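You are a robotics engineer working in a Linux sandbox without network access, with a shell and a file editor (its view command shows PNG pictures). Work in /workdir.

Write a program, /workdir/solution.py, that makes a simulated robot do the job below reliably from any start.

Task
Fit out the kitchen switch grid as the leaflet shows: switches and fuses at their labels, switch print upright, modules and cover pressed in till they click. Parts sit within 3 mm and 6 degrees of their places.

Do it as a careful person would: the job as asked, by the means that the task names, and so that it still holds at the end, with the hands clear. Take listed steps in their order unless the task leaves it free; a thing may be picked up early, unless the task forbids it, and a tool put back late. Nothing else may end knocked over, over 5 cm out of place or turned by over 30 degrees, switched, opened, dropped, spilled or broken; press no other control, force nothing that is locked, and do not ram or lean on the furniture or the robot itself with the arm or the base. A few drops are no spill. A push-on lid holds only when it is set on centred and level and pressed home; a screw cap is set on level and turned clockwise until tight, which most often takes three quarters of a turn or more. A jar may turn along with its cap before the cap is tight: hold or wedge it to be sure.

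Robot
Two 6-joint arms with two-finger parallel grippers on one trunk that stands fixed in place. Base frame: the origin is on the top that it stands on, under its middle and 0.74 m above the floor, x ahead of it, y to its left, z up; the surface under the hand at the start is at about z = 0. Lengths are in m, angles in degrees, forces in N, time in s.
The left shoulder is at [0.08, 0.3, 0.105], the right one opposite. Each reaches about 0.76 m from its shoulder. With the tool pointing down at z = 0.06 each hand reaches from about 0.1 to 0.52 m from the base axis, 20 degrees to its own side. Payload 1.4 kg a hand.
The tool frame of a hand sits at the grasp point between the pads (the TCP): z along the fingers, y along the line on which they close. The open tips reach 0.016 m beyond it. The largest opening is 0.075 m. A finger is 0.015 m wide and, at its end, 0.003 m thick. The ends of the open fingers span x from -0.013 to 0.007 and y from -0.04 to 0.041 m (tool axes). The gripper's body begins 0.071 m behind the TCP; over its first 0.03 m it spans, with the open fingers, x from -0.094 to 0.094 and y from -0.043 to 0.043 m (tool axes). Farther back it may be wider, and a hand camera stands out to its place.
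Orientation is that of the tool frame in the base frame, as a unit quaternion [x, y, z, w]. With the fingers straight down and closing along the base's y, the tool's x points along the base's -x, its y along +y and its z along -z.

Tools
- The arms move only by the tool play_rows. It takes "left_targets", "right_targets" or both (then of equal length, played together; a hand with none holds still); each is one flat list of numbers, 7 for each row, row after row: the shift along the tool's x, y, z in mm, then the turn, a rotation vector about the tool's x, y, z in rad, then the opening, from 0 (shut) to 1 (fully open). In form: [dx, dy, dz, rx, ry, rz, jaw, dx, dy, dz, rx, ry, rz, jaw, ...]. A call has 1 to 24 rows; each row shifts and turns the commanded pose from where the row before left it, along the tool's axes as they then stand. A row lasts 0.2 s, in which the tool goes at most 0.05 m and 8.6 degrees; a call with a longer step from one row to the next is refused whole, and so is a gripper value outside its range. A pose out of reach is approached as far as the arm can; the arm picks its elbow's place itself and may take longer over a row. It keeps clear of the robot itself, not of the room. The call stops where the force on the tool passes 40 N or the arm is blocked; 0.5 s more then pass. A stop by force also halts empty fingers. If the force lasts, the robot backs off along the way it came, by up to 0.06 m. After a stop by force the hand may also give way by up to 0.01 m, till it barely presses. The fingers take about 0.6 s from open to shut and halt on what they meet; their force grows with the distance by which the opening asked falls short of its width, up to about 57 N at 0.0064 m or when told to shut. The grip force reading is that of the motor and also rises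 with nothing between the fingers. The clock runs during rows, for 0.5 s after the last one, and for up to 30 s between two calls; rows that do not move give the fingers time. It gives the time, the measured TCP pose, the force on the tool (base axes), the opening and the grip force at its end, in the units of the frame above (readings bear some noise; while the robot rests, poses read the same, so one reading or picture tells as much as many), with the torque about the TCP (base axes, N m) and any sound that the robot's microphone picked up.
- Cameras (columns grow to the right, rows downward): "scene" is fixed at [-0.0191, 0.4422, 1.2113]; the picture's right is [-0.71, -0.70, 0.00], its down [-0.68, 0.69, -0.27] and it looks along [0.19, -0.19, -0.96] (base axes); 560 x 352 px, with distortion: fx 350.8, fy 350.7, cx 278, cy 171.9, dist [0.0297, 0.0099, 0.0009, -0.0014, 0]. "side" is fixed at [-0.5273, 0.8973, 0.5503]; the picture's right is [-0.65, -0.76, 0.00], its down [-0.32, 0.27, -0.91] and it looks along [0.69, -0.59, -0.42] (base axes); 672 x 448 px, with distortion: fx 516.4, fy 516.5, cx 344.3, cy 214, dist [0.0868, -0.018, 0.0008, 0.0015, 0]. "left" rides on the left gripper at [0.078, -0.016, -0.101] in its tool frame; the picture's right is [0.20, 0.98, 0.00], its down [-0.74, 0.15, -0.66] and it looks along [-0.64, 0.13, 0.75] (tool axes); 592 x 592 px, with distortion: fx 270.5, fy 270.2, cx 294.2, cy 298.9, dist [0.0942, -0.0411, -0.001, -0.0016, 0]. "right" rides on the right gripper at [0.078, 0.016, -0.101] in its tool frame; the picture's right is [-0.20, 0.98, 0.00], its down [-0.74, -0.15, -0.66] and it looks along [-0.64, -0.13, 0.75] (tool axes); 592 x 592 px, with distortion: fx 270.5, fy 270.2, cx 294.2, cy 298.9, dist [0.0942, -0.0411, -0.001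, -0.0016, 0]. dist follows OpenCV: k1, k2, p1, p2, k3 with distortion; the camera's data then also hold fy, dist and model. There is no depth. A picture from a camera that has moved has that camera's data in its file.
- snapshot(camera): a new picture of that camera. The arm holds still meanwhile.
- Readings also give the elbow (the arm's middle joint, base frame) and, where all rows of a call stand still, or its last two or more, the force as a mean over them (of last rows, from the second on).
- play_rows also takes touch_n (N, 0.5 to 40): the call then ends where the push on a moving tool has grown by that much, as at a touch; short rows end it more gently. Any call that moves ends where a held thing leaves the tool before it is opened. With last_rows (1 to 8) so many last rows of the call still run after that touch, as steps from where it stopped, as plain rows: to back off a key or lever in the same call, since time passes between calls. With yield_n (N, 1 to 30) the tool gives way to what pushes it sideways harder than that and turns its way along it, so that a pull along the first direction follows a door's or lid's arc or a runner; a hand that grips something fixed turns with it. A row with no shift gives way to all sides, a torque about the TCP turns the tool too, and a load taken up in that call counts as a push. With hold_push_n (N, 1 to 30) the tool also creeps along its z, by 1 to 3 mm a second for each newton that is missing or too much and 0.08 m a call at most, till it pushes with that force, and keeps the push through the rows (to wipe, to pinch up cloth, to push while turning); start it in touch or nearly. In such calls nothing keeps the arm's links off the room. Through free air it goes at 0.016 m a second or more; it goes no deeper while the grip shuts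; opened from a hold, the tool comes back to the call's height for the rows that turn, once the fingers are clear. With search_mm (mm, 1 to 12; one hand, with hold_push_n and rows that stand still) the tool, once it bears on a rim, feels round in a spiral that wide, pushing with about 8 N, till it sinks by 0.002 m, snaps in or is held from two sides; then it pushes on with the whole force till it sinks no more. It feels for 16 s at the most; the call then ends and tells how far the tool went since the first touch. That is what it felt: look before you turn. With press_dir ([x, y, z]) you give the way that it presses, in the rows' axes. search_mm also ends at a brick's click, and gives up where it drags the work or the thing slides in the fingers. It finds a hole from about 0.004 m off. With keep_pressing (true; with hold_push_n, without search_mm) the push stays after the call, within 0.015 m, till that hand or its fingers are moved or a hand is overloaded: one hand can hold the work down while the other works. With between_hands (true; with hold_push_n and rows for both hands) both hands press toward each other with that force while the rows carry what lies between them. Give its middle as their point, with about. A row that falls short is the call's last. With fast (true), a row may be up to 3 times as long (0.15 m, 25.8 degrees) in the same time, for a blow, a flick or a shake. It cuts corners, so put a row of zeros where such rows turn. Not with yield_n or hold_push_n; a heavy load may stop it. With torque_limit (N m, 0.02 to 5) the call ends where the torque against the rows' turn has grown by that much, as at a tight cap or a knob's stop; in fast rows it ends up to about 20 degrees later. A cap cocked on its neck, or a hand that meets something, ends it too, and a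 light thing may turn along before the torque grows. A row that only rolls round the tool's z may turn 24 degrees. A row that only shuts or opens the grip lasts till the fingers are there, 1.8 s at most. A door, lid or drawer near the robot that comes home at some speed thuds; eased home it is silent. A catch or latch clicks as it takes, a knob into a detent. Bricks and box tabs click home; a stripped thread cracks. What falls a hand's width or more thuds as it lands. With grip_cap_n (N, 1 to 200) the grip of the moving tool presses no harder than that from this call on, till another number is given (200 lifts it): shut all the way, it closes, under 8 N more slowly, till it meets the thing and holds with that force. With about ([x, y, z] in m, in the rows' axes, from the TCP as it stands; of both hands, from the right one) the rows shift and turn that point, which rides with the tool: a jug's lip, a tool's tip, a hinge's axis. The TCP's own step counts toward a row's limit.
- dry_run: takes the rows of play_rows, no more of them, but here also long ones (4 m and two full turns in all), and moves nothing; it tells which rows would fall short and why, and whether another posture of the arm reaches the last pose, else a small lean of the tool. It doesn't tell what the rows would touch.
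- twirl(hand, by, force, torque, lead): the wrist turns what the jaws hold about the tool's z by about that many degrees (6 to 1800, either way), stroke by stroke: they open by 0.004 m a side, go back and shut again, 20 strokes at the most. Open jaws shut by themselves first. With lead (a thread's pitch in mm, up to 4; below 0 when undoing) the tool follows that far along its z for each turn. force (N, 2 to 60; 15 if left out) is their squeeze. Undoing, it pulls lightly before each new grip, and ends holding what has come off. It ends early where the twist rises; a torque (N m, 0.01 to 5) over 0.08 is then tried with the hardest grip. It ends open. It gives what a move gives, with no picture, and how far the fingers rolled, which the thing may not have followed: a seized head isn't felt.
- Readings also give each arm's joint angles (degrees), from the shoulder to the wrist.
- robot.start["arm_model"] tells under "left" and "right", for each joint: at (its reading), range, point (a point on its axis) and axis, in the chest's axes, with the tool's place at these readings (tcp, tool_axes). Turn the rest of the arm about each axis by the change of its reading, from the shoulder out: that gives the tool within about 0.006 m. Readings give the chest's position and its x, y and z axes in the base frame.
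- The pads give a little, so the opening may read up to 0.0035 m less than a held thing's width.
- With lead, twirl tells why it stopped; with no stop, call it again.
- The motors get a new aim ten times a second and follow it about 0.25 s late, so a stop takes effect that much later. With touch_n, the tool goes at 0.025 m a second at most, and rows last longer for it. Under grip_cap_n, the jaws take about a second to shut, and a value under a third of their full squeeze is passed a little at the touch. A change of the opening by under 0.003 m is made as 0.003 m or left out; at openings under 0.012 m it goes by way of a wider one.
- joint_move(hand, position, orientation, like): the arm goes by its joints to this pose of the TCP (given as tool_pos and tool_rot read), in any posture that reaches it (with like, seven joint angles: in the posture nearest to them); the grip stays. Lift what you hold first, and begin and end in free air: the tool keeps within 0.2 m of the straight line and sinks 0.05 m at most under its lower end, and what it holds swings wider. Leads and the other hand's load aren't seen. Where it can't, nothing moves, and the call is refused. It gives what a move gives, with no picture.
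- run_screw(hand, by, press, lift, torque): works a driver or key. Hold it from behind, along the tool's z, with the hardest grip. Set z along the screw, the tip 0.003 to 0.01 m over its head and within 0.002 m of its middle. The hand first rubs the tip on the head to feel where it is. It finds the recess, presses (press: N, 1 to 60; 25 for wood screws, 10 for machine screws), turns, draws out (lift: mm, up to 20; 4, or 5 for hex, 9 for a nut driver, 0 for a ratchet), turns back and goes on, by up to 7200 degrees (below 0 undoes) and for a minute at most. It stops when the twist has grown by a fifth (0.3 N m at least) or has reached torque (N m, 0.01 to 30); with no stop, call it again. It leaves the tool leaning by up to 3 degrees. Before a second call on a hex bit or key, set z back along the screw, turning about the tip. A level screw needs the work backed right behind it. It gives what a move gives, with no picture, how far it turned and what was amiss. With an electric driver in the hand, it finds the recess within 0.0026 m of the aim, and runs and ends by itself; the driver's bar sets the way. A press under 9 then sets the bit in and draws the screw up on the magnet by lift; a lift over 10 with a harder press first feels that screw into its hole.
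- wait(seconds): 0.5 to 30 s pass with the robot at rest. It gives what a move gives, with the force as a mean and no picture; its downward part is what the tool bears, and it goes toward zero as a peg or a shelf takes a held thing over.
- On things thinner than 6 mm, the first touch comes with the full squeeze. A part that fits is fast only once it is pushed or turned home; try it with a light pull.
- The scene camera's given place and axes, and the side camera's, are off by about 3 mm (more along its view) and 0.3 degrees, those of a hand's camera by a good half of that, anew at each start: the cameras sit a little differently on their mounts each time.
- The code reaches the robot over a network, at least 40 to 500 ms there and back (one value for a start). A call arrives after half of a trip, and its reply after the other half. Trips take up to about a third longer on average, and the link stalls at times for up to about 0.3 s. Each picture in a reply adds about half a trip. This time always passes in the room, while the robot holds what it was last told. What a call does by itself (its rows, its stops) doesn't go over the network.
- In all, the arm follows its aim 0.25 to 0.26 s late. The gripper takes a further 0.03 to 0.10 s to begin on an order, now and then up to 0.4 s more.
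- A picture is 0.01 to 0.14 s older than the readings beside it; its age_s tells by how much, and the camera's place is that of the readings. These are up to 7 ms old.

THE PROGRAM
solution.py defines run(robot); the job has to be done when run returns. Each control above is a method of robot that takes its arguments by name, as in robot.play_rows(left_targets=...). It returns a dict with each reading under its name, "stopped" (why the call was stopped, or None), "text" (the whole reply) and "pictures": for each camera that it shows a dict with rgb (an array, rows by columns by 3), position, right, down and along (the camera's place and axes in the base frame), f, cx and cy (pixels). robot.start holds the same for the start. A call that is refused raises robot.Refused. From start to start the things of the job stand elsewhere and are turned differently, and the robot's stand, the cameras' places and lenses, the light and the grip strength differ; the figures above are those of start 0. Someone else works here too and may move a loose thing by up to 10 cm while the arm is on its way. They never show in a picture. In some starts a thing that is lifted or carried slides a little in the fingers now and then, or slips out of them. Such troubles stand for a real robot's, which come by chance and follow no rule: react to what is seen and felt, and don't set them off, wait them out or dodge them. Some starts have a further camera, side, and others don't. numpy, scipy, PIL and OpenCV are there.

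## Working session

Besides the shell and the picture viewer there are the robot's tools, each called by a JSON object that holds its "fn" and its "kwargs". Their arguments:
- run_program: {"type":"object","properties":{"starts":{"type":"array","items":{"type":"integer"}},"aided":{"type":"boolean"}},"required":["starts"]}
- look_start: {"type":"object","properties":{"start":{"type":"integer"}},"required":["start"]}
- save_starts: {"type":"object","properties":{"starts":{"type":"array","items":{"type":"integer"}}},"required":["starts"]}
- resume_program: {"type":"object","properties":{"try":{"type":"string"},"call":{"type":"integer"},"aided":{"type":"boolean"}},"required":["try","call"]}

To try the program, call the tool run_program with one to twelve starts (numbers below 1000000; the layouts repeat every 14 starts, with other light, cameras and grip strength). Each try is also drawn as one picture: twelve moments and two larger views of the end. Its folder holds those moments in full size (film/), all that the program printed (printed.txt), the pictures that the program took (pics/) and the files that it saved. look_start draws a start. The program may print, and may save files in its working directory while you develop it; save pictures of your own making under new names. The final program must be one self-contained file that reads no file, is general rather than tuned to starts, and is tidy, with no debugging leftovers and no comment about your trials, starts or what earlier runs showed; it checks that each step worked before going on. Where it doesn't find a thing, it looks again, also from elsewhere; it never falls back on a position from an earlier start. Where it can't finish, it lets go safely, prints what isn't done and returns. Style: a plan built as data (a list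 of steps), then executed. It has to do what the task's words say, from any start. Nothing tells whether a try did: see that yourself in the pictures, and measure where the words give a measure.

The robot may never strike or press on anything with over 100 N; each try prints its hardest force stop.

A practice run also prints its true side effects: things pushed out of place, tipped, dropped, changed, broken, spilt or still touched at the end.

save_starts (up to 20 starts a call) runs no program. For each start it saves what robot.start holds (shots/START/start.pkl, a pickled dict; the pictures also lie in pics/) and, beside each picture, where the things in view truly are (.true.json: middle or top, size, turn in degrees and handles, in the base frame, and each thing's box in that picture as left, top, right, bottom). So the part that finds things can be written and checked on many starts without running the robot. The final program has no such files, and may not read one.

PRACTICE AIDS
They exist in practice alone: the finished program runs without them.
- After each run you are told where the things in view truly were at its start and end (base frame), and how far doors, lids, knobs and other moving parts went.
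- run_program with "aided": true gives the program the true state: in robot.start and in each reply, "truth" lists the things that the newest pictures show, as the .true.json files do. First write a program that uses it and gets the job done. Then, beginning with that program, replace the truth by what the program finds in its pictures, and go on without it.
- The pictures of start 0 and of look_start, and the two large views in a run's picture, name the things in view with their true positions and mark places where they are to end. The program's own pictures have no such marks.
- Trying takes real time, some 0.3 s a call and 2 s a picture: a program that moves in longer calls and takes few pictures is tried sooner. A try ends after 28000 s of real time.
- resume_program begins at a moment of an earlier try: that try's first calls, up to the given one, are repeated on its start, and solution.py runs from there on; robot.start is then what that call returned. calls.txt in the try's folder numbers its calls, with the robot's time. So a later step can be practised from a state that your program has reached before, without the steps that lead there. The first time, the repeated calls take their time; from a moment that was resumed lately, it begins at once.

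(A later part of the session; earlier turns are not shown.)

```bash
cd /workdir && ls && wc -l parts/*.py && cat build.py && cat cfg.json && cat solution.py && free -m && nproc && df -h . | tail -1
```

```text
build.py
cfg.json
parts
pics
runs
shots
solution.py
src
start0
w
   113 parts/10_geometry.py
   204 parts/20_shapes.py
   228 parts/30_vision.py
   193 parts/40_things.py
   238 parts/50_arm.py
   227 parts/60_eyes.py
   323 parts/65_finder.py
   287 parts/70_job.py
   245 parts/80_plan.py
  2058 total
import glob,sys
src=''.join(open(f).read() for f in sorted(glob.glob('/workdir/parts/[0-9]*.py')))
open('/workdir/src/sol.py','w').write(src)
if 'final' in sys.argv: open('/workdir/solution.py','w').write(src)
else: open('/workdir/solution.py','w').write("import sys; sys.path.insert(0,'/workdir/src')\nfrom harness import run\n")
print(src.count('\n'),'lines')
{}
import sys; sys.path.insert(0,'/workdir/src')
from harness import run
               total        used        free      shared  buff/cache   available
Mem:            3984         337        3097          13         787        3647
Swap:              0           0           0
2
/dev/vda        252G   26G   56G  32% /
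```

```bash
cd /workdir && cat src/harness.py && cat w/lib.py && cat w/s.sh && cat w/ed.py
```

```text
"""Development wrapper: logs, overlays, checkpoints."""
import sys,pickle,json,time,traceback,io,os,numpy as np,cv2
import sol
from sol import *
np.set_printoptions(precision=2,suppress=True,linewidth=200)
CFG=json.load(open('/workdir/cfg.json'))
class Rec:
    def __init__(s,robot): s._r=robot; s.start=robot.start; s.Refused=robot.Refused; s.calls=[]; s.n=0; s.t=0; s.truth=None
    def __getattr__(s,name):
        def f(**k):
            s.n+=1
            try: r=getattr(s._r,name)(**k)
            except s._r.Refused as e: s.calls.append((name,k,('refused',str(e)))); log('REFUSED',name,e); raise
            s.t=r.get('t',s.t); s.truth=r.get('truth',s.truth)
            c=dict(r); c['pictures']={a:{x:y for x,y in p.items() if x!='rgb'} for a,p in r.get('pictures',{}).items()}
            s.calls.append((name,k,c))
            if r.get('stopped'): log('STOPPED',r['stopped'])
            return r
        return f
REC=None; OUT=open('log.txt','w'); TRACKS=[]
def log(*a):
    print(f'[{REC.n if REC else 0}]',*[round(float(x),4) if isinstance(x,(float,np.floating)) else x for x in a],file=OUT,flush=True)
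sol.log=log
_init=View.__init__
def init(s,*a,**k): _init(s,*a,**k); s.n=REC.n if REC else 0
View.__init__=init
_track=View.track
def track(s,shape,T,cov,*a,**k):
    f=_track(s,shape,T,cov,*a,**k); i=s.shown(shape,f.T)
    TRACKS.append(dict(n=s.n,T0=T,cov=cov,T=f.T,info=f.info,score=f.score,uv=s.pixels(move(f.T,shape.points[i])).astype(np.float32),npts=len(shape.points),q=getattr(s,'q',None),cam=s.T)); return f
View.track=track
_measure=Bench.measure
def measure(s,arm,view,shape,W=None,*a,**k):
    W0=s.grid if W is None else W; r=_measure(s,arm,view,shape,W,*a,**k); t=TRACKS[-1]; t.update(hand=arm.hand,grid=W is None,ok=r is not None,mount=arm.camera)
    log('  measure','grid' if W is None else 'part',view.n,round(t['score'],2),untwist(inv(t['T0'])@t['T'])/(MM,MM,MM,DEG,DEG,DEG),'' if r is None or W is None else ('at',r[:3,3]*1000,round(yaw_of(r)/DEG,1)))
    return r
Bench.measure=measure
class P(pickle.Pickler):
    def persistent_id(s,o):
        if o is REC: return 'robot'
        for n in ('SWITCH','HOLDER','CARRIER','FRAME','COVER','GRID'):
            if o is getattr(sol,n): return n
class U(pickle.Unpickler):
    def persistent_load(s,i): return REC if i=='robot' else getattr(sol,i)
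def gs(s): return {k:({} if k=='fields' else v) for k,v in s.__dict__.items() if k!='image'}
View.__getstate__=gs
T0=time.time(); STATE=dict(picks=0,armed=None)
def step(job,st):
    k=[x.words for stage in PLAN for x in stage].index(st.words)
    if CFG.get('ck',1): P(open(f'ck{k:02d}_{REC.n}.pkl','wb')).dump((job,k,REC.n))
    if job.grid is not None: log('errors',*[a.errors/np.r_[[DEG]*12,sol.U,sol.U] for a in job.arms if a.calibrated],'grid',job.grid[:3,3]*1000,round(yaw_of(job.grid)/DEG,1))
    log('=== step',k,'t',REC.t,'real',round(time.time()-T0),st.words)
    STATE['k']=k
    if k>=CFG.get('until',99): raise KeyboardInterrupt
log.step=step
_pick=Handler.pick
def pick(job,thing,W,take,stop=None):
    """Practice only: lets chosen parts fall after the lift, to exercise the recovery."""
    _pick(job,thing,W,take,stop); k=STATE['k']
    if k in CFG.get('drop',()) and k not in STATE.setdefault('dropped',set()):
        STATE['dropped'].add(k); arm=take.arm; rng=np.random.default_rng(int(W[0,3]*1e5)%1000+k)
        arm.follow(job.lifted(arm,arm.goal)[1:] or [arm.goal]); arm.take_stock()
        if k<19:
            with suppress(Trouble): arm.glide(arm.tool()@AT_TIPS@turn(*rng.normal(0,1,3)*(7*DEG,16*DEG,0))@inv(AT_TIPS))
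        arm.set_jaws(0.06); REC.wait(seconds=0.5); arm.set_jaws(0); log('PRACTICE DROP',k); raise Trouble('dropped for practice')
Handler.pick=pick
def run(robot):
    global REC
    REC=Rec(robot)
    if CFG.get('resume'):
        job,first,REC.n=U(open(CFG['resume'],'rb')).load(); Job.__init__=lambda s,r: s.__dict__.update(job.__dict__)
    try:
        if CFG.get('script'):
            exec(open(CFG['script']).read(),dict(globals(),job=sol.Job(REC),robot=REC)); return
        if CFG.get('steps'):
            names=[x.words for stage in PLAN for x in stage]; sol.PLAN=[[x for x in stage if names.index(x.words) in CFG['steps']] for stage in PLAN]
        sol.run(REC)
    except KeyboardInterrupt: pass
    except Exception: log(traceback.format_exc()); print(traceback.format_exc()[-600:])
    finally:
        log('end t',REC.t,'real',round(time.time()-T0),'cpu',round(time.process_time()))
        pickle.dump(dict(n0=REC.n-len(REC.calls),calls=REC.calls,tracks=TRACKS,start={k:v for k,v in robot.start.items()}),open('log.pkl','wb'))
import sys,pickle,glob,json; sys.path.insert(0,'/workdir/src')
from sol import *
import sol
np.set_printoptions(precision=2,suppress=True,linewidth=200)
U=(MM,MM,MM,DEG,DEG,DEG)
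class Run:
    def __init__(s,n,st='*'):
        s.dir=glob.glob(f'/workdir/runs/{n:03d}_start{st}')[0]; s.L=L=pickle.load(open(s.dir+'/log.pkl','rb')); s.n0=L.get('n0',0)
        s.F=dict(zip([i for i,c in enumerate(L['calls'],s.n0+1) if c[0]=='snapshot'][::-1],sorted([f for f in glob.glob(s.dir+'/pics/*.png') if '/000_' not in f],key=lambda f:int(f.split('/')[-1].split('_')[0]))[::-1]))
    def call(s,n): return s.L['calls'][n-1-s.n0]
    def tracks(s,n): return [t for t in s.L['tracks'] if t['n']==n]
    def view(s,n,T=None):
        c=s.call(n); cam=c[1]['camera']; p=dict(c[2]['pictures'][cam]); p['rgb']=cv2.imread(s.F[n])[...,::-1].copy()
        tr=s.tracks(n); v=View(p,T if T is not None else tr[-1]['cam'] if tr else None); v.n=n; v.hand=cam
        if cam!='scene':
            v.mount=[t['mount'] for t in s.L['tracks'] if t.get('hand')==cam][-1]
            v.opening=next(s.call(k)[2][cam+'_opening'] for k in range(n,0,-1) if cam+'_opening' in s.call(k)[2])
            v.blockers=draw_fingers(v.opening).placed(inv(v.mount))
        return v
def overlay(v,items,half=45,sc=5,at=None):
    """items: (shape,T); crop about the first item"""
    c=v.pixels(move(items[0][1],items[0][0].middle)[None])[0] if at is None else np.array(at)
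    M=np.array([[sc,0,-(c[0]-half)*sc],[0,sc,-(c[1]-half)*sc]],float)
    im=cv2.warpAffine((255*(v.rgb[...,::-1]/255)**.8).astype(np.uint8),M,(int(2*half*sc),)*2,flags=cv2.INTER_CUBIC)
    for (sh,T),col in zip(items,[(0,255,0),(255,0,255),(255,255,0)]*9):
        for u in v.pixels(move(T,sh.points[v.shown(sh,T)]))@M[:,:2].T+M[:,2]: cv2.circle(im,tuple(int(round(a)) for a in u),1,col,-1)
    im=im[::-1,::-1].copy(); cv2.putText(im,str(v.n),(3,16),0,.6,(0,255,255),1); return im
def sheet(ims,cols,f='/workdir/w/a.png'):
    ims=ims+[ims[0]*0]*(-len(ims)%cols); cv2.imwrite(f,np.vstack([np.hstack(ims[k:k+cols]) for k in range(0,len(ims),cols)]))
import os
sol.Fit.__new__.__defaults__=(0,)
def load_ck(run,st,k):
    f=glob.glob(f'/workdir/runs/{run:03d}_start{st}/ck{k:02d}_*.pkl')[0]
    class Un(pickle.Unpickler):
        def persistent_load(s,i): return None if i=='robot' else getattr(sol,i)
    return Un(open(f,'rb')).load()[0]
def load_pk(f):
    class Un(pickle.Unpickler):
        def persistent_load(s,i): return None if i=='robot' else getattr(sol,i)
    return Un(open(f,'rb')).load()

STEPS=[x for stage in PLAN for x in stage]
def thing(k): return STEPS[k].arguments[0]
middle=lambda s:s.middle; radius=lambda s:s.radius; lowest=lambda s,W:s.lowest(W)
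#!/bin/bash
# summary of a run's tries
for d in /workdir/runs/$(printf %03d $1)_start${2:-*}; do echo "== $(basename $d): $(grep -E '=== step' $d/log.txt | awk '{printf "%s@%s ", $4, $1}' | tr -d '[]')"; grep -E "TROUBLE|STOPPED|REFUSED|Error|end t|relay" $d/log.txt | cut -c1-130 | head -${3:-14}; done
import glob
def path(f): return glob.glob('/workdir/parts/'+f+'*')[0]
def sub(f,a,b):
    f=path(f); s=open(f).read(); assert s.count(a)==1,(f,s.count(a),a); open(f,'w').write(s.replace(a,b))
def cut(f,a,b,new):
    f=path(f); s=open(f).read(); assert s.count(a)==1,(f,s.count(a),a); i=s.index(a); j=s.index(b,i+1) if b else len(s); open(f,'w').write(s[:i]+new+s[j:])
```

```bash
cd /workdir && cat parts/10_geometry.py parts/20_shapes.py
```

```text
"""Fits out the kitchen switch grid as its leaflet shows.

Parts are found by colour and measured by fitting edge models to the hand cameras' pictures. The same
fits calibrate the arms. Lengths are in m, except the drawings of the things, which are in mm.
"""
import itertools
from collections import Counter, defaultdict, namedtuple
from contextlib import suppress
from functools import cached_property

import cv2
import numpy as np
from scipy.spatial import ConvexHull
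from scipy.spatial.transform import Rotation

MM = 1e-3
DEG = np.pi / 180


class Trouble(Exception):
    """A step did not go as intended."""


# ---------------------------------------------------------------- geometry

def skew(v):
    return np.array([[0, -v[2], v[1]], [v[2], 0, -v[0]], [-v[1], v[0], 0.0]])


def rot(v):
    return cv2.Rodrigues(np.asarray(v, float))[0]


def rotvec(R):
    return Rotation.from_matrix(R).as_rotvec()


def pose(R=None, p=(0, 0, 0)):
    T = np.eye(4)
    T[:3, 3] = p
    if R is not None:
        T[:3, :3] = R
    return T


def shift(x=0, y=0, z=0):
    return pose(p=(x, y, z))


def turn(x=0, y=0, z=0):
    return pose(rot((x, y, z)))


def inv(T):
    return pose(T[:3, :3].T, -T[:3, :3].T @ T[:3, 3])


def move(T, points):
    return np.asarray(points, float) @ T[:3, :3].T + T[:3, 3]


def twist(x):
    return pose(rot(x[3:]), x[:3])


def untwist(T):
    return np.r_[T[:3, 3], rotvec(T[:3, :3])]


def adjoint(T):
    R = T[:3, :3]
    return np.block([[R, skew(T[:3, 3]) @ R], [np.zeros((3, 3)), R]])


def spread(*sigma):
    """Covariance of a pose from three deviations in mm and three in degrees."""
    return np.diag(np.r_[np.array(sigma[:3]) * MM, np.array(sigma[3:]) * DEG] ** 2)


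def carried(cov, T):
    """A pose covariance as seen from the frame in which its own frame stands at T."""
    return adjoint(T) @ cov @ adjoint(T).T


def level(cov, W):
    """A pose covariance along the base's axes, in the frame of a thing at W."""
    return carried(cov, pose(W[:3, :3].T))


def swing(a, b):
    """The least turn that takes one direction to another."""
    axis = np.cross(a, b)
    return turn(*axis / (np.linalg.norm(axis) + 1e-12) * np.arctan2(np.linalg.norm(axis), np.dot(a, b)))


def about(point, R):
    return shift(*point) @ R @ inv(shift(*point))


def distance_across(a, b):
    return np.linalg.norm(np.subtract(a, b)[:2])


def yaw_of(T):
    return np.arctan2(T[1, 0], T[0, 0])


def apart(A, B):
    """Distance and angle between two poses."""
    x = untwist(inv(A) @ B)
    return np.linalg.norm(x[:3]), np.linalg.norm(x[3:])


# ---------------------------------------------------------------- drawings of the things (mm)

def ring(a, b, z, x=0, y=0):
    return [(x - a, y - b, z), (x + a, y - b, z), (x + a, y + b, z), (x - a, y + b, z)]


def lattice(xs, ys, z=0):
    return np.stack(np.meshgrid(xs, ys, z), -1).reshape(-1, 3)


class Shape:
    """Convex solids, which hide what lies behind them, and short pieces of the edges that show."""

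    def __init__(self):
        self.corners, self.solids = [], []
        self.points, self.steps, self.weights = np.zeros((0, 3)), np.zeros((0, 3)), np.zeros(0)

    def line(self, a, b, weight=1.0, piece=3.0):
        a, b = np.array(a, float), np.array(b, float)
        n = max(1, round(np.linalg.norm(b - a) / piece))
        self.points = np.vstack([self.points, (a + np.outer((np.arange(n) + 0.5) / n, b - a)) * MM])
        self.steps = np.vstack([self.steps, np.tile((b - a) * MM / n, (n, 1))])
        self.weights = np.r_[self.weights, [weight] * n]

    def loop(self, points, weight=1.0):
        for a, b in zip(points, points[1:] + points[:1]):
            self.line(a, b, weight)

    def solid(self, points):
        points = np.array(points, float) * MM
        self.corners.append(points)
        self.solids.append(np.unique(ConvexHull(points).equations.round(7), axis=0))

    def block(self, low, top, weights=(1, 1, 1)):
        """A solid between two rings; weights are those of its lower, upright and upper edges."""
        self.solid(low + top)
        if weights[0]:
            self.loop(low, weights[0])
        for a, b in zip(low, top) if weights[1] else ():
            self.line(a, b, weights[1])
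        if weights[2]:
            self.loop(top, weights[2])

    def plus(self, other, T, weight=1.0):
        both = Shape()
        both.corners = self.corners + [move(T, c) for c in other.corners]
        both.solids = self.solids + other.placed(T)
        both.points = np.vstack([self.points, move(T, other.points)])
        both.steps = np.vstack([self.steps, other.steps @ T[:3, :3].T])
        both.weights = np.r_[self.weights, other.weights * weight]
        return both

    def placed(self, T):
        return [planes @ inv(T) for planes in self.solids]

    @cached_property
    def hull(self):
        return np.vstack(self.corners)

    @cached_property
    def middle(self):
        return (self.hull.min(0) + self.hull.max(0)) / 2

    @cached_property
    def radius(self):
        return np.linalg.norm(np.ptp(self.hull[:, :2], axis=0)) / 2

    @cached_property
    def top(self):
        return self.hull[:, 2].max()

    def lowest(self, W):
        return move(W, self.hull)[:, 2].min()


PITCH, ROW = 26, 34                  # the grid's slots
GRID_TOP = 44                        # over the bench
BODY, FLANGE, HEAD = 20, 22.5, 34    # heights on a module
STEM, CAP = 20, 29.2                 # heights on a fuse carrier
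RAILS, TRAY = 16, 17                 # on which frame and cover lie, and in which the carriers stand


def draw_fingers(opening):
    s = Shape()
    for side in (1, -1):
        def at(*points):
            return [(x, side * (y + opening / 2 / MM), z) for x, y, z in points]
        tip = at((5.9, 0, 16), (5.9, 3, 16), (-6.4, 3, 15.3), (-6.4, 0, 15.3))
        knee = at((6.2, 1, -11.3), (6.2, 7.7, -11.3), (-28.6, 7.7, -11.3), (-28.6, 1, -11.3))
        root = at((6.8, 2.6, -58), (6.8, 26.5, -58), (-67.5, 26.5, -58), (-67.5, 2.6, -58))
        back, belly = at((6.5, 18.5, -38), (-52.5, 2.1, -40))
        s.solid(tip + knee)
        s.solid(knee + root)
        s.line(tip[0], tip[1], 3, piece=1.5)
        for a, b in ((tip[0], tip[3]), (tip[1], knee[1]), (knee[1], back), (tip[3], belly)):
            s.line(a, b, piece=1.5)
    s.solid(ring(40, 90, -56, -25) + ring(40, 90, -150, -25))
    return s


def draw_grid():
    """Origin in the middle of the top; x runs along the rows as the labels read, y towards the switches."""
    s = Shape()
    half_x, half_y, slot_x, slot_y, lead, deep = 100, 70, 10.93, 19.4, 1.12, 1.66
    for a, b in zip(ring(half_x, half_y, 0), ring(half_x, half_y, -30)):
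        s.line(a, b, 0.5)
    s.loop(ring(half_x, half_y, 0))
    s.loop(ring(half_x, half_y, -30), 0.2)
    s.solid(ring(half_x, half_y, -3) + ring(half_x, half_y, -30))
    columns = (np.arange(6) - 2.5) * PITCH
    xs = [-half_x] + [x + d for x in columns for d in (-slot_x, slot_x)] + [half_x]
    ys = [-half_y] + [y + d for y in (-ROW, ROW) for d in (-slot_y, slot_y)] + [half_y]
    walls = [(x0, x1, -half_y, half_y) for x0, x1 in zip(xs[::2], xs[1::2])]
    walls += [(-half_x, half_x, y0, y1) for y0, y1 in zip(ys[::2], ys[1::2])]
    for x0, x1, y0, y1 in walls:
        a, b, x, y = (x1 - x0) / 2, (y1 - y0) / 2, (x0 + x1) / 2, (y0 + y1) / 2
        s.solid(ring(a - lead, b - lead, 0, x, y) + ring(a, b, -deep, x, y) + ring(a, b, -30, x, y))
    for x in columns:
        for y in (-ROW, ROW):
            s.loop(ring(slot_x, slot_y, -deep, x, y), 0.7)
            s.loop(ring(slot_x + lead, slot_y + lead, 0, x, y), 0.3)
        s.loop(ring(12.06, 5.05, 0.25, x, 5.45))
    s.line((-78, -10.5, 0.25), (78, -10.5, 0.25))
    for side in (-1, 1):
        s.line((78 * side, -10.5, 0.25), (78 * side, 0, 0.25))
        for y in (-ROW, ROW):
            s.loop([(89 * side + 4 * np.cos(a), y + 4 * np.sin(a), 0) for a in np.arange(8) * np.pi / 4])
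    return s


def draw_module():
    s = Shape()
    s.block(ring(10.4, 19.1, 0), ring(10.4, 19.1, BODY), (1, 1, 0))
    s.block(ring(12.45, 23, BODY), ring(12.45, 23, FLANGE))
    return s


def draw_switch():
    """The rocker's raised, printed half lies towards y."""
    s = draw_module()
    s.block(ring(11.7, 17.2, FLANGE), ring(11.7, 17.2, HEAD - 1.3), (0.2, 1, 0.6))
    s.block(ring(11.7, 17.2, HEAD - 1.3), ring(10.4, 15.9, HEAD), (0, 0, 0.6))
    s.block(ring(9.4, 14.2, HEAD), ring(9.4, 14.2, 35.5)[:2] + ring(9.4, 14.2, 38.8)[2:], (0.2, 1, 1))
    return s


def draw_holder():
    s = draw_module()
    s.block(ring(11.7, 17.2, FLANGE), ring(11.7, 17.2, HEAD), (0.2, 1, 1))
    s.solids.pop()
    s.solid(ring(11.7, 17.2, FLANGE) + ring(11.7, 17.2, HEAD - 2))
    for side in (-1, 1):
        s.solid(ring(2.65, 17.2, HEAD, 9.05 * side) + ring(3.15, 17.2, HEAD - 1.4, 8.55 * side))
        s.solid(ring(11.7, 1.05, HEAD, 0, 16.15 * side) + ring(11.7, 1.7, HEAD - 1.4, 0, 15.5 * side))
    s.loop(ring(5.4, 13.8, HEAD - 1.4))
    s.loop(ring(6.4, 15.1, HEAD), 0.5)
    return s


def draw_carrier():
    s = Shape()
    s.block(ring(4.85, 13.58, 0), ring(4.85, 13.58, STEM), (1, 1, 0))
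    s.block(ring(7.62, 15.3, STEM), ring(7.62, 15.3, CAP))
    for x in (-4.85, 4.85):
        s.loop([(x, -12.5, 3.5), (x, 12.5, 3.5), (x, 12.5, 9.9), (x, -12.5, 9.9)])
        for y in (-7.12, 7.12):
            s.line((x, y, 3.5), (x, y, 9.9))
    return s


# Each letter's advance and strokes, in hundredths of the type size.
LETTERS = {
    "1": (56, [(9, 52), (30, 65), (30, 5)], [(8, 5), (51, 5)]),
    "3": (56, [(10, 53), (17, 63), (28, 65), (40, 61), (42, 50), (35, 39), (23, 36), (37, 33), (45, 22), (41, 9), (28, 4),
               (15, 7), (9, 19)]),
    "5": (56, [(47, 64), (16, 64), (13, 35), (22, 41), (33, 41), (44, 33), (46, 20), (40, 8), (27, 4), (16, 7), (10, 17)]),
    "A": (72, [(9, 2), (36, 66), (63, 2)], [(18, 23), (54, 23)]),
    " ": (24,),
}


def draw_rating(text):
    """The strokes of the print on a fuse carrier's cap, along its y."""
    starts = np.cumsum([0] + [LETTERS[letter][0] for letter in text])
    size = min(0.133, 22.6 / starts[-1]) * MM
    return [np.array([(35 - y, x + start - starts[-1] / 2, 0) for x, y in stroke]) * size
            for letter, start in zip(text, starts) for stroke in LETTERS[letter][1:]]


def draw_plate(half_x, half_y, thick):
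    s = Shape()
    window_x, window_y = 77.8, 17.8
    for a, b, y in ((half_x, half_y, 0), (window_x, window_y, ROW), (window_x, window_y, -ROW)):
        s.loop(ring(a, b, thick, 0, y))
        s.loop(ring(a, b, 0, 0, y), 0.7)
    bars = [(half_x, ROW - window_y, 0, 0)]
    for side in (-1, 1):
        bars.append((half_x, (half_y - ROW - window_y) / 2, 0, side * (half_y + ROW + window_y) / 2))
        bars.append(((half_x - window_x) / 2, half_y, side * (half_x + window_x) / 2, 0))
    for a, b, x, y in bars:
        s.solid(ring(a, b, 0, x, y) + ring(a, b, thick, x, y))
    return s
```

```bash
cd /workdir && cat parts/30_vision.py parts/40_things.py
```

```text
# ---------------------------------------------------------------- seeing

# Ranges of log brightness, red over green and green over blue, each relative to the bench's wood.
COLOURS = {
    "wood": ((-1.3, 0.5), (-0.06, 0.08), (-0.08, 0.14)),
    "red": ((-1.8, 0.4), (0.42, 2.0), (-0.35, 0.25)),
    "brown": ((-1.7, 0.1), (0.12, 0.38), (-0.15, 0.35)),
    "yellow": ((-1.4, 0.5), (-0.15, 0.25), (0.45, 2.5)),
    "green": ((-1.8, 0.3), (-1.3, -0.33), (-0.15, 0.6)),
    "blue": ((-1.8, 0.3), (-0.9, -0.18), (-1.3, -0.44)),
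    "black": ((-3.0, -0.7), (-0.24, -0.03), (-0.38, -0.1)),
    "grey": ((-1.1, 0.05), (-0.24, -0.06), (-0.36, -0.14)),
    "white": ((-0.45, 1.2), (-0.24, -0.06), (-0.36, -0.13)),
    "light": ((-0.9, 1.2), (-0.24, -0.05), (-0.38, -0.12)),
    "plain": ((-3.0, 1.2), (-0.24, -0.05), (-0.38, -0.12)),
}
COLOUR_FADE = np.array([0.15, 0.04, 0.04], np.float32)

# score: the share of the edges that match; evidence: their amount, less a little for those that do not.
Fit = namedtuple("Fit", "T info score evidence")


def sample(image, uv):
    flat = uv.reshape(-1, 2).astype(np.float32)
    padded = np.vstack([flat, np.zeros((-len(flat) % 1024, 2), np.float32)]).reshape(-1, 1024, 2)
    out = cv2.remap(image, padded, None, cv2.INTER_LINEAR, borderMode=cv2.BORDER_REPLICATE)
    return out.reshape((-1,) + image.shape[2:])[:len(flat)].reshape(uv.shape[:-1] + image.shape[2:])


def hidden(points, eye, solids, grow):
    """Which points have one of the solids, grown by so much, between them and the eye."""
    out = np.zeros(len(points), bool)
    for planes in solids:
        a = planes[:, :3] @ points.T + (planes[:, 3:] - grow)
        b = planes[:, :3] @ eye[:, None] + (planes[:, 3:] - grow)
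        cut = a / np.where(a == b, 1, a - b)
        enter = np.where((a > 0) & (b <= 0), cut, 0).max(0)
        leave = np.where((a <= 0) & (b > 0), cut, 1).min(0)
        out |= (enter < leave) & ~((a > 0) & (b > 0)).any(0)
    return out


def edge_field(image, blur):
    """Per pixel, how clearly an edge runs there, as the cosine and sine of twice its normal's angle."""
    soft = cv2.GaussianBlur(image, (0, 0), blur)
    gain = blur / 8 / (4 + 0.05 * soft.mean(2, keepdims=True))
    gx, gy = cv2.Sobel(soft, -1, 1, 0) * gain, cv2.Sobel(soft, -1, 0, 1) * gain
    xx, xy, yy = (gx * gx).sum(2), (gx * gy).sum(2), (gy * gy).sum(2)
    return np.stack([xx - yy, 2 * xy], -1) / (xx + yy + 0.5)[..., None]


def edge_code(along):
    """What edge_field reads on an edge that runs this way."""
    x, y = along[..., 0], along[..., 1]
    return np.stack([y * y - x * x, -2 * x * y], -1) / (x * x + y * y + 1e-12)[..., None]


def camera_pose(picture):
    axes = np.array([picture["right"], picture["down"], picture["along"]]).T
    return pose(Rotation.from_matrix(axes).as_matrix(), picture["position"])


class View:
    """A picture, the camera's pose T and the solids (in the camera's frame) that stand in its way."""

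    def __init__(self, picture, T=None, blockers=()):
        self.rgb = np.asarray(picture["rgb"])
        self.focal = np.array([picture["f"], picture.get("fy", picture["f"])])
        self.centre = np.array([picture["cx"], picture["cy"]])
        self.dist = picture.get("dist", (0,) * 5)
        self.T = camera_pose(picture) if T is None else T
        self.blockers = list(blockers)
        self.fields = {}

    @cached_property
    def image(self):
        return cv2.GaussianBlur(self.rgb.astype(np.float32), (0, 0), 0.6)

    @cached_property
    def wood(self):
        points = move(inv(self.T), lattice(np.linspace(0.03, 0.5, 40), np.linspace(-0.8, 0.8, 120)))
        points = points[self.sees(points)]
        points = points[np.argsort(np.linalg.norm(points, axis=1))[:1500]]
        tones = self.tones(sample(self.image, self.pixels(points)), 0) if len(points) else np.zeros((0, 3))
        tones = tones[(tones[:, 2] > 0.2) & (tones[:, 2] < 0.6) & (tones[:, 1] < 0.36)]
        if len(tones) < 10:
            return np.array([4.8, 0.19, 0.33], np.float32)
        return np.r_[np.percentile(tones[:, 0], 65), np.median(tones[:, 1:], 0)].astype(np.float32)

    def tones(self, rgb, reference=None):
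        log = np.log(rgb + 8)
        tones = np.stack([log.mean(-1), log[..., 0] - log[..., 1], log[..., 1] - log[..., 2]], -1)
        return tones - (self.wood if reference is None else reference)

    def likeness(self, rgb, colour):
        low, high = np.array(COLOURS[colour], np.float32).T
        tones = self.tones(rgb)
        if high[2] < 0:
            high = high - np.clip(tones[..., :1], 0, 0.3) * np.float32((0, 0, 0.35))    # glare bleaches the wood
        return np.exp(-0.5 * (((tones - np.clip(tones, low, high)) / COLOUR_FADE) ** 2).sum(-1))

    def field(self, colour, blur):
        """The blurred likeness to a colour or, for None, the edge field."""
        if (colour, blur) not in self.fields:
            self.fields[colour, blur] = (edge_field(self.image, blur) if colour is None else
                                         cv2.GaussianBlur(self.likeness(self.image, colour), (0, 0), blur))
        return self.fields[colour, blur]

    def pixels(self, points):
        x, y = (np.clip(points[..., k] / np.maximum(points[..., 2], 1e-3), -1.4, 1.4) for k in (0, 1))
        k1, k2, p1, p2, k3 = self.dist
        r2 = x * x + y * y
        g = 1 + r2 * (k1 + r2 * (k2 + r2 * k3))
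        return np.stack([x * g + 2 * p1 * x * y + p2 * (r2 + 2 * x * x),
                         y * g + p1 * (r2 + 2 * y * y) + 2 * p2 * x * y], -1) * self.focal + self.centre

    def sees(self, points):
        uv = self.pixels(points)
        seen = (points[:, 2] > 0.02) & (uv > 3).all(1) & (uv < np.array(self.rgb.shape[1::-1]) - 4).all(1)
        seen[seen] = ~hidden(points[seen], np.zeros(3), self.blockers, 0.3 * MM)
        return seen

    def shown(self, shape, T):
        """The numbers of the edge pieces that show when the shape stands at T in the camera's frame."""
        index = np.flatnonzero(self.sees(move(T, shape.points)) & (shape.weights > 0))
        return index[~hidden(shape.points[index], inv(T)[:3, 3], shape.solids, -0.15 * MM)]

    def tones_at(self, points):
        return self.tones(sample(self.image, self.pixels(points)))

    def outline(self, shape, T, grow=0):
        """The pixels that the shape covers at T, with so many more or fewer all round."""
        inside = np.zeros(self.rgb.shape[:2], np.uint8)
        for corners in shape.corners:
            hull = cv2.convexHull((self.pixels(move(T, corners)) * 8).round().astype(np.int32))
            cv2.fillConvexPoly(inside, hull, 1, shift=3)
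        return (cv2.dilate if grow > 0 else cv2.erode)(inside, np.ones((2 * abs(grow) + 1,) * 2))

    def stands_out(self, shape, T, colour):
        """How much more of the colour shows within the shape's outline than round it."""
        like = self.field(colour, 0.5)
        rim = self.outline(shape, T, 4) - self.outline(shape, T, 1)
        return cv2.mean(like, self.outline(shape, T, -1))[0] - cv2.mean(like, rim)[0]

    def drift(self, earlier, mask, reach=20):
        """By how many pixels the edges under a mask have moved since an earlier view."""
        pattern = (earlier.field(None, 1) * mask[..., None])[reach:-reach, reach:-reach]
        score = cv2.resize(cv2.matchTemplate(self.field(None, 1), pattern, cv2.TM_CCORR), None, fx=5, fy=5,
                           interpolation=cv2.INTER_CUBIC)
        return np.linalg.norm(np.array(cv2.minMaxLoc(score)[3]) - len(score) // 2) / 5

    def edges_near(self, uv, along, reach):
        """Normals of the given edge pieces, and offsets and strengths of the picture's edges along them."""
        normal = along[:, ::-1] * (-1, 1) / (np.linalg.norm(along, axis=1, keepdims=True) + 1e-9)
        offsets = np.arange(-reach - 1, reach + 1.01, 0.5)
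        spots = (uv[:, None, None] + offsets[:, None, None] * normal[:, None, None]
                 + np.linspace(-0.4, 0.4, 5)[:, None] * along[:, None, None])
        profile = sample(self.image, spots).mean(2)
        slope = np.linalg.norm(profile[:, 2:] - profile[:, :-2], axis=2) / np.sqrt(3)
        before, here, after = slope[:, :-2], slope[:, 1:-1], slope[:, 2:]
        strength = np.maximum(here - 0.8, 0) / (1.5 + 0.03 * profile[:, 2:-2].mean(2))
        strength *= (here > before) & (here >= after)
        offsets = offsets[2:-2] + 0.25 * (before - after) / np.minimum(before - 2 * here + after, -1e-6)
        best = np.argsort(-strength, axis=1)[:, :4]
        strength = np.take_along_axis(strength, best, 1)
        return normal, np.where(strength > 0, np.take_along_axis(offsets, best, 1), 0), strength / (1 + strength)

    def refine(self, shape, T, prior, cov, stages=((4, 1.5), (2.5, 0.8), (2, 0.5))):
        """Fits the shape's edges to the picture from T on, given a prior pose and its covariance."""
        stiffness = np.linalg.inv(cov)
        for reach, sigma in stages:
            index = self.shown(shape, T)
            if len(index) < 12:
                return Fit(prior, np.zeros((6, 6)), 0.0, 0.0)
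            points, steps = shape.points[index], shape.steps[index]
            uv = self.pixels(move(T, points))
            along = self.pixels(move(T, points + steps / 2)) - self.pixels(move(T, points - steps / 2))
            normal, offsets, strength = self.edges_near(uv, along, reach)
            weights = shape.weights[index] * np.minimum(1, np.linalg.norm(along, axis=1) / 5)
            J = np.stack([((self.pixels(move(T @ twist(d), points)) - uv) * normal).sum(1) / 1e-5
                          for d in np.eye(6) * 1e-5], 1)
            x, gone = np.zeros(6), untwist(inv(prior) @ T)
            for _ in range(6):
                share = strength * np.exp(-0.5 * ((offsets - (J @ x)[:, None]) / sigma) ** 2)
                share *= (weights / (4 * sigma ** 2) / (share.sum(1) + 0.15))[:, None]
                info = J.T @ (J * share.sum(1)[:, None])
                x = np.linalg.solve(info + stiffness, J.T @ (share * offsets).sum(1) - stiffness @ gone)
            T = T @ twist(x)
        matched = (strength * np.exp(-0.5 * ((offsets - (J @ x)[:, None]) / 0.7) ** 2)).max(1)
        return Fit(T, info, matched @ weights / (weights.sum() + 1e-9), (matched - 0.15) @ weights)

    def search(self, shape, T, cov, paint=(), blurs=(3, 2, 1.5, 1, 1), tries=400):
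        """Random search, coarse to fine, for the pose near T at which edges and paint match best."""
        index = self.shown(shape, T)
        if len(index) < 12:
            return T
        index = index[np.linspace(0, len(index) - 1, min(200, len(index))).astype(int)]
        points, steps, weights = shape.points[index], shape.steps[index], shape.weights[index]
        paint = [(colour, spots[self.sees(move(T, spots))]) for colour, spots in paint]
        random, mean = np.random.default_rng(0), np.zeros(6)
        for k, blur in enumerate(blurs):
            x = random.multivariate_normal(mean, cov, tries * (1 if k else 3), method="eigh")
            x[0] = mean
            R = (T[:3, :3] @ Rotation.from_rotvec(x[:, 3:]).as_matrix()).transpose(0, 2, 1)
            origin = move(T, x[:, :3])[:, None]
            uv = self.pixels(points @ R + origin)
            code = edge_code(self.pixels((points + steps) @ R + origin) - uv)
            score = (sample(self.field(None, blur), uv) * code).sum(-1) @ weights / weights.sum()
            for colour, spots in paint:
                if len(spots):
                    score += sample(self.field(colour, blur), self.pixels(spots @ R + origin)).mean(1) / 3
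            order = np.argsort(-score)
            mean, cov = x[order[:10]].mean(0), 0.25 * cov + 0.8 * np.cov(x[order[:tries // 20]].T)
        return T @ twist(mean)

    def track(self, shape, T, cov, paint=(), **search):
        """The better of two fits: one from T itself and one from where a search leads."""
        starts = (T, self.search(shape, T, cov, paint, **search))
        return max((self.refine(shape, start, T, cov) for start in starts), key=lambda fit: fit.score)

    def plan(self, middle, half, step):
        """The picture laid flat on the level plane through a point (rows along y), and where it is seen."""
        xs, ys = (np.arange(-round(h / step), round(h / step) + 1) * step for h in np.broadcast_to(half, 2))
        points = move(inv(self.T), lattice(xs, ys) + middle)
        flat = sample(self.image, self.pixels(points)).reshape(len(ys), len(xs), 3)
        return flat, self.sees(points).reshape(flat.shape[:2])


# ---------------------------------------------------------------- the things and how to find them

# pose: the tool's, in the thing's frame; cost: of fitting the thing so; askew: by how much the jaws must turn it.
Grip = namedtuple("Grip", "pose width lean cost askew", defaults=(0,))
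DOWN, FLIP, OVER = turn(y=np.pi), turn(z=np.pi), turn(x=np.pi)
UP = np.array([0, 0, 1])
TIP = 0.016                                          # of the fingers, beyond the TCP
NEVER = np.inf


def block_grips(end, tips, widths, offset, fit=lambda angle, lean: NEVER):
    """Grips on one end of a module or carrier. A positive lean lowers the camera; the fingers' sloping edge
    is on the other side, so the offset moves them away from there."""
    for angle, lean in itertools.product((0, 180, 90, 270), (0, 10, -10, 20, -20, 30, -30, 40, -40, 50, -50, 60, 80)):
        depth = tips + 6 * abs(np.sin(lean * DEG))
        tip = shift(offset * np.clip(1 - lean / 20, -1, 1.4) * MM, 0, -depth * MM)
        G = end @ turn(z=angle * DEG) @ DOWN @ tip @ turn(y=-lean * DEG) @ shift(z=-TIP)
        yield Grip(G, widths[angle % 180 > 0] * MM, lean, fit(angle, lean))


def loose_grips(form, W):
    """Grips from any side and at a slant, for a part at W in a tight spot; the jaws turn it as they shut."""
    hull = move(W, form.shape.hull)
    low, high = hull[:, 2].min(), hull[:, 2].max()
    height = move(W @ form.grips[0].pose, (0, 0, TIP))[2] if stands(W) else low + 0.3 * (high - low)
    axis = min(W[:3, 0], W[:3, 1], key=lambda axis: abs(axis[2]))
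    base = shift(*move(W, form.shape.middle)[:2], height) @ turn(z=np.arctan2(axis[1], axis[0]))
    for angle, askew, lean, x in itertools.product((0, 90, 180, 270), (0, 20, -20, 40, -40), range(-50, 51, 10), (0, -7)):
        tip = shift(x * MM, 0, -6 * abs(np.sin(lean * DEG)) * MM)
        T = base @ turn(z=(angle + askew) * DEG) @ DOWN @ tip @ turn(y=-lean * DEG) @ shift(z=-TIP)
        width = 2 * np.abs(move(inv(T), hull[hull[:, 2] > height])[:, 1]).max() + 3 * MM
        yield Grip(inv(W) @ T, width, lean, NEVER, abs(askew) + 1)


def plate_grips():
    """Grips on the bar between a plate's windows and, only for bringing it nearer, on its rim."""
    bars = [(x, 0, 0, 32.4, abs(x) / 10) for x in (0, -15, 15)]
    bars += [(0, 62 * side, 0, 21, NEVER) for side in (-1, 1)]
    bars += [(90 * side, y, 90, 24, NEVER) for side in (-1, 1) for y in (-ROW, ROW)]
    for (x, y, across, width, cost), angle, lean in itertools.product(bars, (0, 180), (0, 10, -10, 20, -20, 30, -30)):
        tip = shift(x * MM, y * MM, 3 * abs(np.sin(lean * DEG)) * MM)
        G = tip @ turn(z=(across + angle) * DEG) @ DOWN @ turn(y=-lean * DEG) @ shift(z=-TIP)
        yield Grip(G, width * MM, lean, cost + abs(lean) / 10 if lean > -30 else NEVER)


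def module_fit(angle, lean):
    return abs(lean) / 10 if angle % 180 == 0 and -10 <= lean <= 30 else NEVER


def carrier_fit(angle, lean):
    return abs(lean) / 10 if angle % 180 == 0 and -20 <= lean <= 30 else NEVER


MODULE_GRIPS = [*block_grips(np.eye(4), FLANGE + 3, (34.4, 23.4), 3.5, module_fit),
                *block_grips(OVER, -14, (38.2, 20.8), 3.5)]
CARRIER_GRIPS = [*block_grips(np.eye(4), STEM + 1.5, (31, 16), 2, carrier_fit), *block_grips(OVER, -16, (27.8, 9.8), 0)]


def rocker(xs, ys):
    points = lattice(xs, ys, 37.15)
    return (points + np.outer(points[:, 1], (0, 0, 0.116))) * MM


def plate_face(z):
    return lattice(np.linspace(-90, 90, 13), (-62, 0, 62), z) * MM


def resting(shape, R):
    """The shape turned by R, lying on the bench with its middle over the origin."""
    return shift(*-move(R, shape.middle)[:2], -shape.lowest(R)) @ R


def tumbles(side, end, *over):
    """A thing's turns when it lies on a side, on an end or more or less upside down."""
    turns = [turn(y=side * DEG), turn(y=-side * DEG), turn(x=end * DEG), turn(x=-end * DEG)]
    return turns + [R @ turn(x=angle * DEG) for angle in over for R in (np.eye(4), FLIP)[:1 + (angle < 180)]]


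def stands(W):
    return bool(W[2, 2] > 0.8)


# supports: the heights at which its foot stands; face: points on its top; sure: the least score of a sure fit;
# sway: the tilt from which it safely drops back onto its foot or end.
Form = namedtuple("Form", "shape supports face sure grips tumbles sway", defaults=((), (), 0))
SWITCH = Form(draw_switch(), (0,), rocker(np.linspace(-7, 7, 6), np.linspace(-11, 11, 10)), 0.25,
              MODULE_GRIPS, tumbles(84, 78, 118, 173.4), 14)
HOLDER = Form(draw_holder(), (0,), lattice((-9, 9), np.linspace(-15, 15, 12), HEAD) * MM, 0.42,
              MODULE_GRIPS, tumbles(84, 78, 117, 180), 14)
CARRIER = Form(draw_carrier(), (8, 0), lattice(np.linspace(-6, 6, 9), np.linspace(-13, 13, 18), CAP) * MM, 0.2,
               CARRIER_GRIPS, tumbles(81, 85, 180), 7)
FRAME = Form(draw_plate(100, 71, 4), (RAILS, 0), plate_face(4), 0.3, list(plate_grips()))
COVER = Form(draw_plate(104, 74, 5), (RAILS, 0), plate_face(5), 0.3, list(plate_grips()))
GRID = Form(draw_grid(), (GRID_TOP,), None, 0.3)
POCKET = lattice((-2, 0, 2), np.linspace(-9, 9, 7), HEAD) * MM

Thing = namedtuple("Thing", "name form colour rating", defaults=(None,))
Find = namedtuple("Find", "W score colour")
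BENCH = np.array([(-0.05, -0.9), (0.53, 0.9)])


def hue(thing):
    return "plain" if thing.colour in ("black", "grey", "white") else thing.colour


def rod(a, b, thickness):
    """A convex solid round the line from a to b."""
    ball = np.array([p for p in itertools.product((-1, 0, 1), repeat=3) if np.abs(p).sum() == 2]) * 0.85 * thickness
    return np.unique(ConvexHull(np.vstack([a + ball, b + ball])).equations.round(6), axis=0)


def peaks(score, size, least):
    """The local maxima of a map, the highest first: their values, their cells and their offsets from its middle."""
    cells = zip(*np.nonzero((score == cv2.dilate(score, np.ones((size, size)))) & (score > least)))
    return [(score[cell], cell, np.r_[np.subtract(cell, np.array(score.shape) // 2)[::-1], 0])
            for cell in sorted(cells, key=lambda cell: -score[cell])]


def spots(view, thing):
    """Places on the bench where a patch of the thing's colour and size shows, each with a score."""
    size = thing.form.shape.radius
    step, z = size / 8, thing.form.supports[0] * MM + thing.form.shape.top * 0.75
    centre = np.r_[BENCH.mean(0), z]
    flat, seen = view.plan(centre, np.ptp(BENCH, axis=0) / 2 + size, step)
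    like = view.likeness(flat, thing.colour) * seen
    core = cv2.GaussianBlur(like, (0, 0), 3.2) / (cv2.GaussianBlur(np.float32(seen), (0, 0), 3.2) + 0.15)
    surround = [np.roll(core, (round(13 * np.sin(a)), round(13 * np.cos(a))), (0, 1)) for a in np.arange(12) * np.pi / 6]
    score = core - 1.5 * np.sort(surround, 0)[:9].mean(0)
    found = [(value, centre + offset * step) for value, _, offset in peaks(score, 9, 0.15)]
    return [(value, place) for value, place in found if (place[:2] > BENCH[0]).all() and (place[:2] < BENCH[1]).all()]


def prints(view, text, centre, half, step=0.7 * MM):
    """Poses on the level plane through a point at which a rating's print shows, the clearest first."""
    flat, seen = view.plan(centre, half, step)
    ink = cv2.morphologyEx(np.log(flat[..., 2] + 25), cv2.MORPH_TOPHAT, np.ones((7, 7))) * seen
    yaws, size, scores = np.arange(36) * 10 * DEG, 18, []
    for yaw in yaws:
        pattern = np.zeros((4 * (2 * size + 1),) * 2, np.uint8)
        strokes = [(move(turn(z=yaw), stroke)[:, :2] / step * 4 + 4 * size + 1.5).round().astype(np.int32)
                   for stroke in draw_rating(text)]
        cv2.polylines(pattern, strokes, False, 255, 7)
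        pattern = cv2.resize(np.float32(pattern), None, fx=0.25, fy=0.25, interpolation=cv2.INTER_AREA)
        scores.append(cv2.matchTemplate(ink, cv2.GaussianBlur(pattern, (0, 0), 0.8), cv2.TM_CCOEFF_NORMED))
    score = np.max(scores, 0) * (cv2.blur(ink, (21, 21)) > 0.02)[size:-size, size:-size]
    return [shift(*centre + offset * step) @ turn(z=yaws[np.argmax([each[cell] for each in scores])])
            for _, cell, offset in peaks(score, 45, 0.66)]


def stencil(view, shape, W, centre, step, half):
    """What a plan of the view holds if the shape stands at W: its outline against a rim round it, and its edges."""
    eye = view.T[:3, 3]

    def flatten(points):
        rays = move(W, points) - eye
        return (eye + rays * (centre[2] - eye[2]) / rays[:, 2:] - centre)[:, :2] / step + half

    inside = np.zeros((2 * half + 1,) * 2, np.uint8)
    for corners in shape.corners:
        cv2.fillConvexPoly(inside, cv2.convexHull((flatten(corners) * 8).round().astype(np.int32)), 1, shift=3)
    rim = cv2.dilate(inside, np.ones((7, 7))) - inside
    out = np.zeros(inside.shape + (3,), np.float32)
    out[..., 0] = inside / max(inside.sum(), 1) - rim / max(rim.sum(), 1)
    index = np.flatnonzero(~hidden(shape.points, move(inv(W), eye), shape.solids, -0.15 * MM))
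    uv, weights = flatten(shape.points[index]), shape.weights[index]
    code = edge_code(flatten(shape.points[index] + shape.steps[index]) - uv) * (weights / weights.sum())[:, None]
    column, row = np.clip(uv.round().astype(int), 0, 2 * half).T
    np.add.at(out[..., 1:], (row, column), code)
    return out


def match(view, thing, place, rests, keep, turns=18):
    """Rough poses of the thing near a place, best first: so many for each of the ways in which it may rest."""
    shape = thing.form.shape
    size = shape.radius
    step, eye = size / 22, view.T[:3, 3]
    slant = min(np.linalg.norm((eye - place)[:2]) / (eye - place)[2], 3)
    half, margin = round((size + slant * shape.top) / step) + 5, round(0.75 * size / step)
    flat, seen = view.plan(place, (half + margin) * step, step)
    evidence = np.dstack([view.likeness(flat, hue(thing)) - 0.4, edge_field(flat, 1.1)]) * seen[..., None]
    finds = []
    for rest in rests:
        tried = []
        for yaw in np.arange(turns) * np.pi / turns:
            W = shift(*place[:2]) @ turn(z=yaw - np.pi) @ rest
            pattern = stencil(view, shape, W, place, step, half)
            _, score, _, (u, v) = cv2.minMaxLoc(cv2.matchTemplate(evidence, pattern, cv2.TM_CCORR))
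            colour = (evidence[v:v + 2 * half + 1, u:u + 2 * half + 1, 0] * pattern[..., 0]).sum()
            tried.append(Find(shift((u - margin) * step, (v - margin) * step) @ W, score, colour))
        finds += sorted(tried, key=lambda find: -find.score)[:keep]
    return sorted(finds, key=lambda find: -find.score)
```

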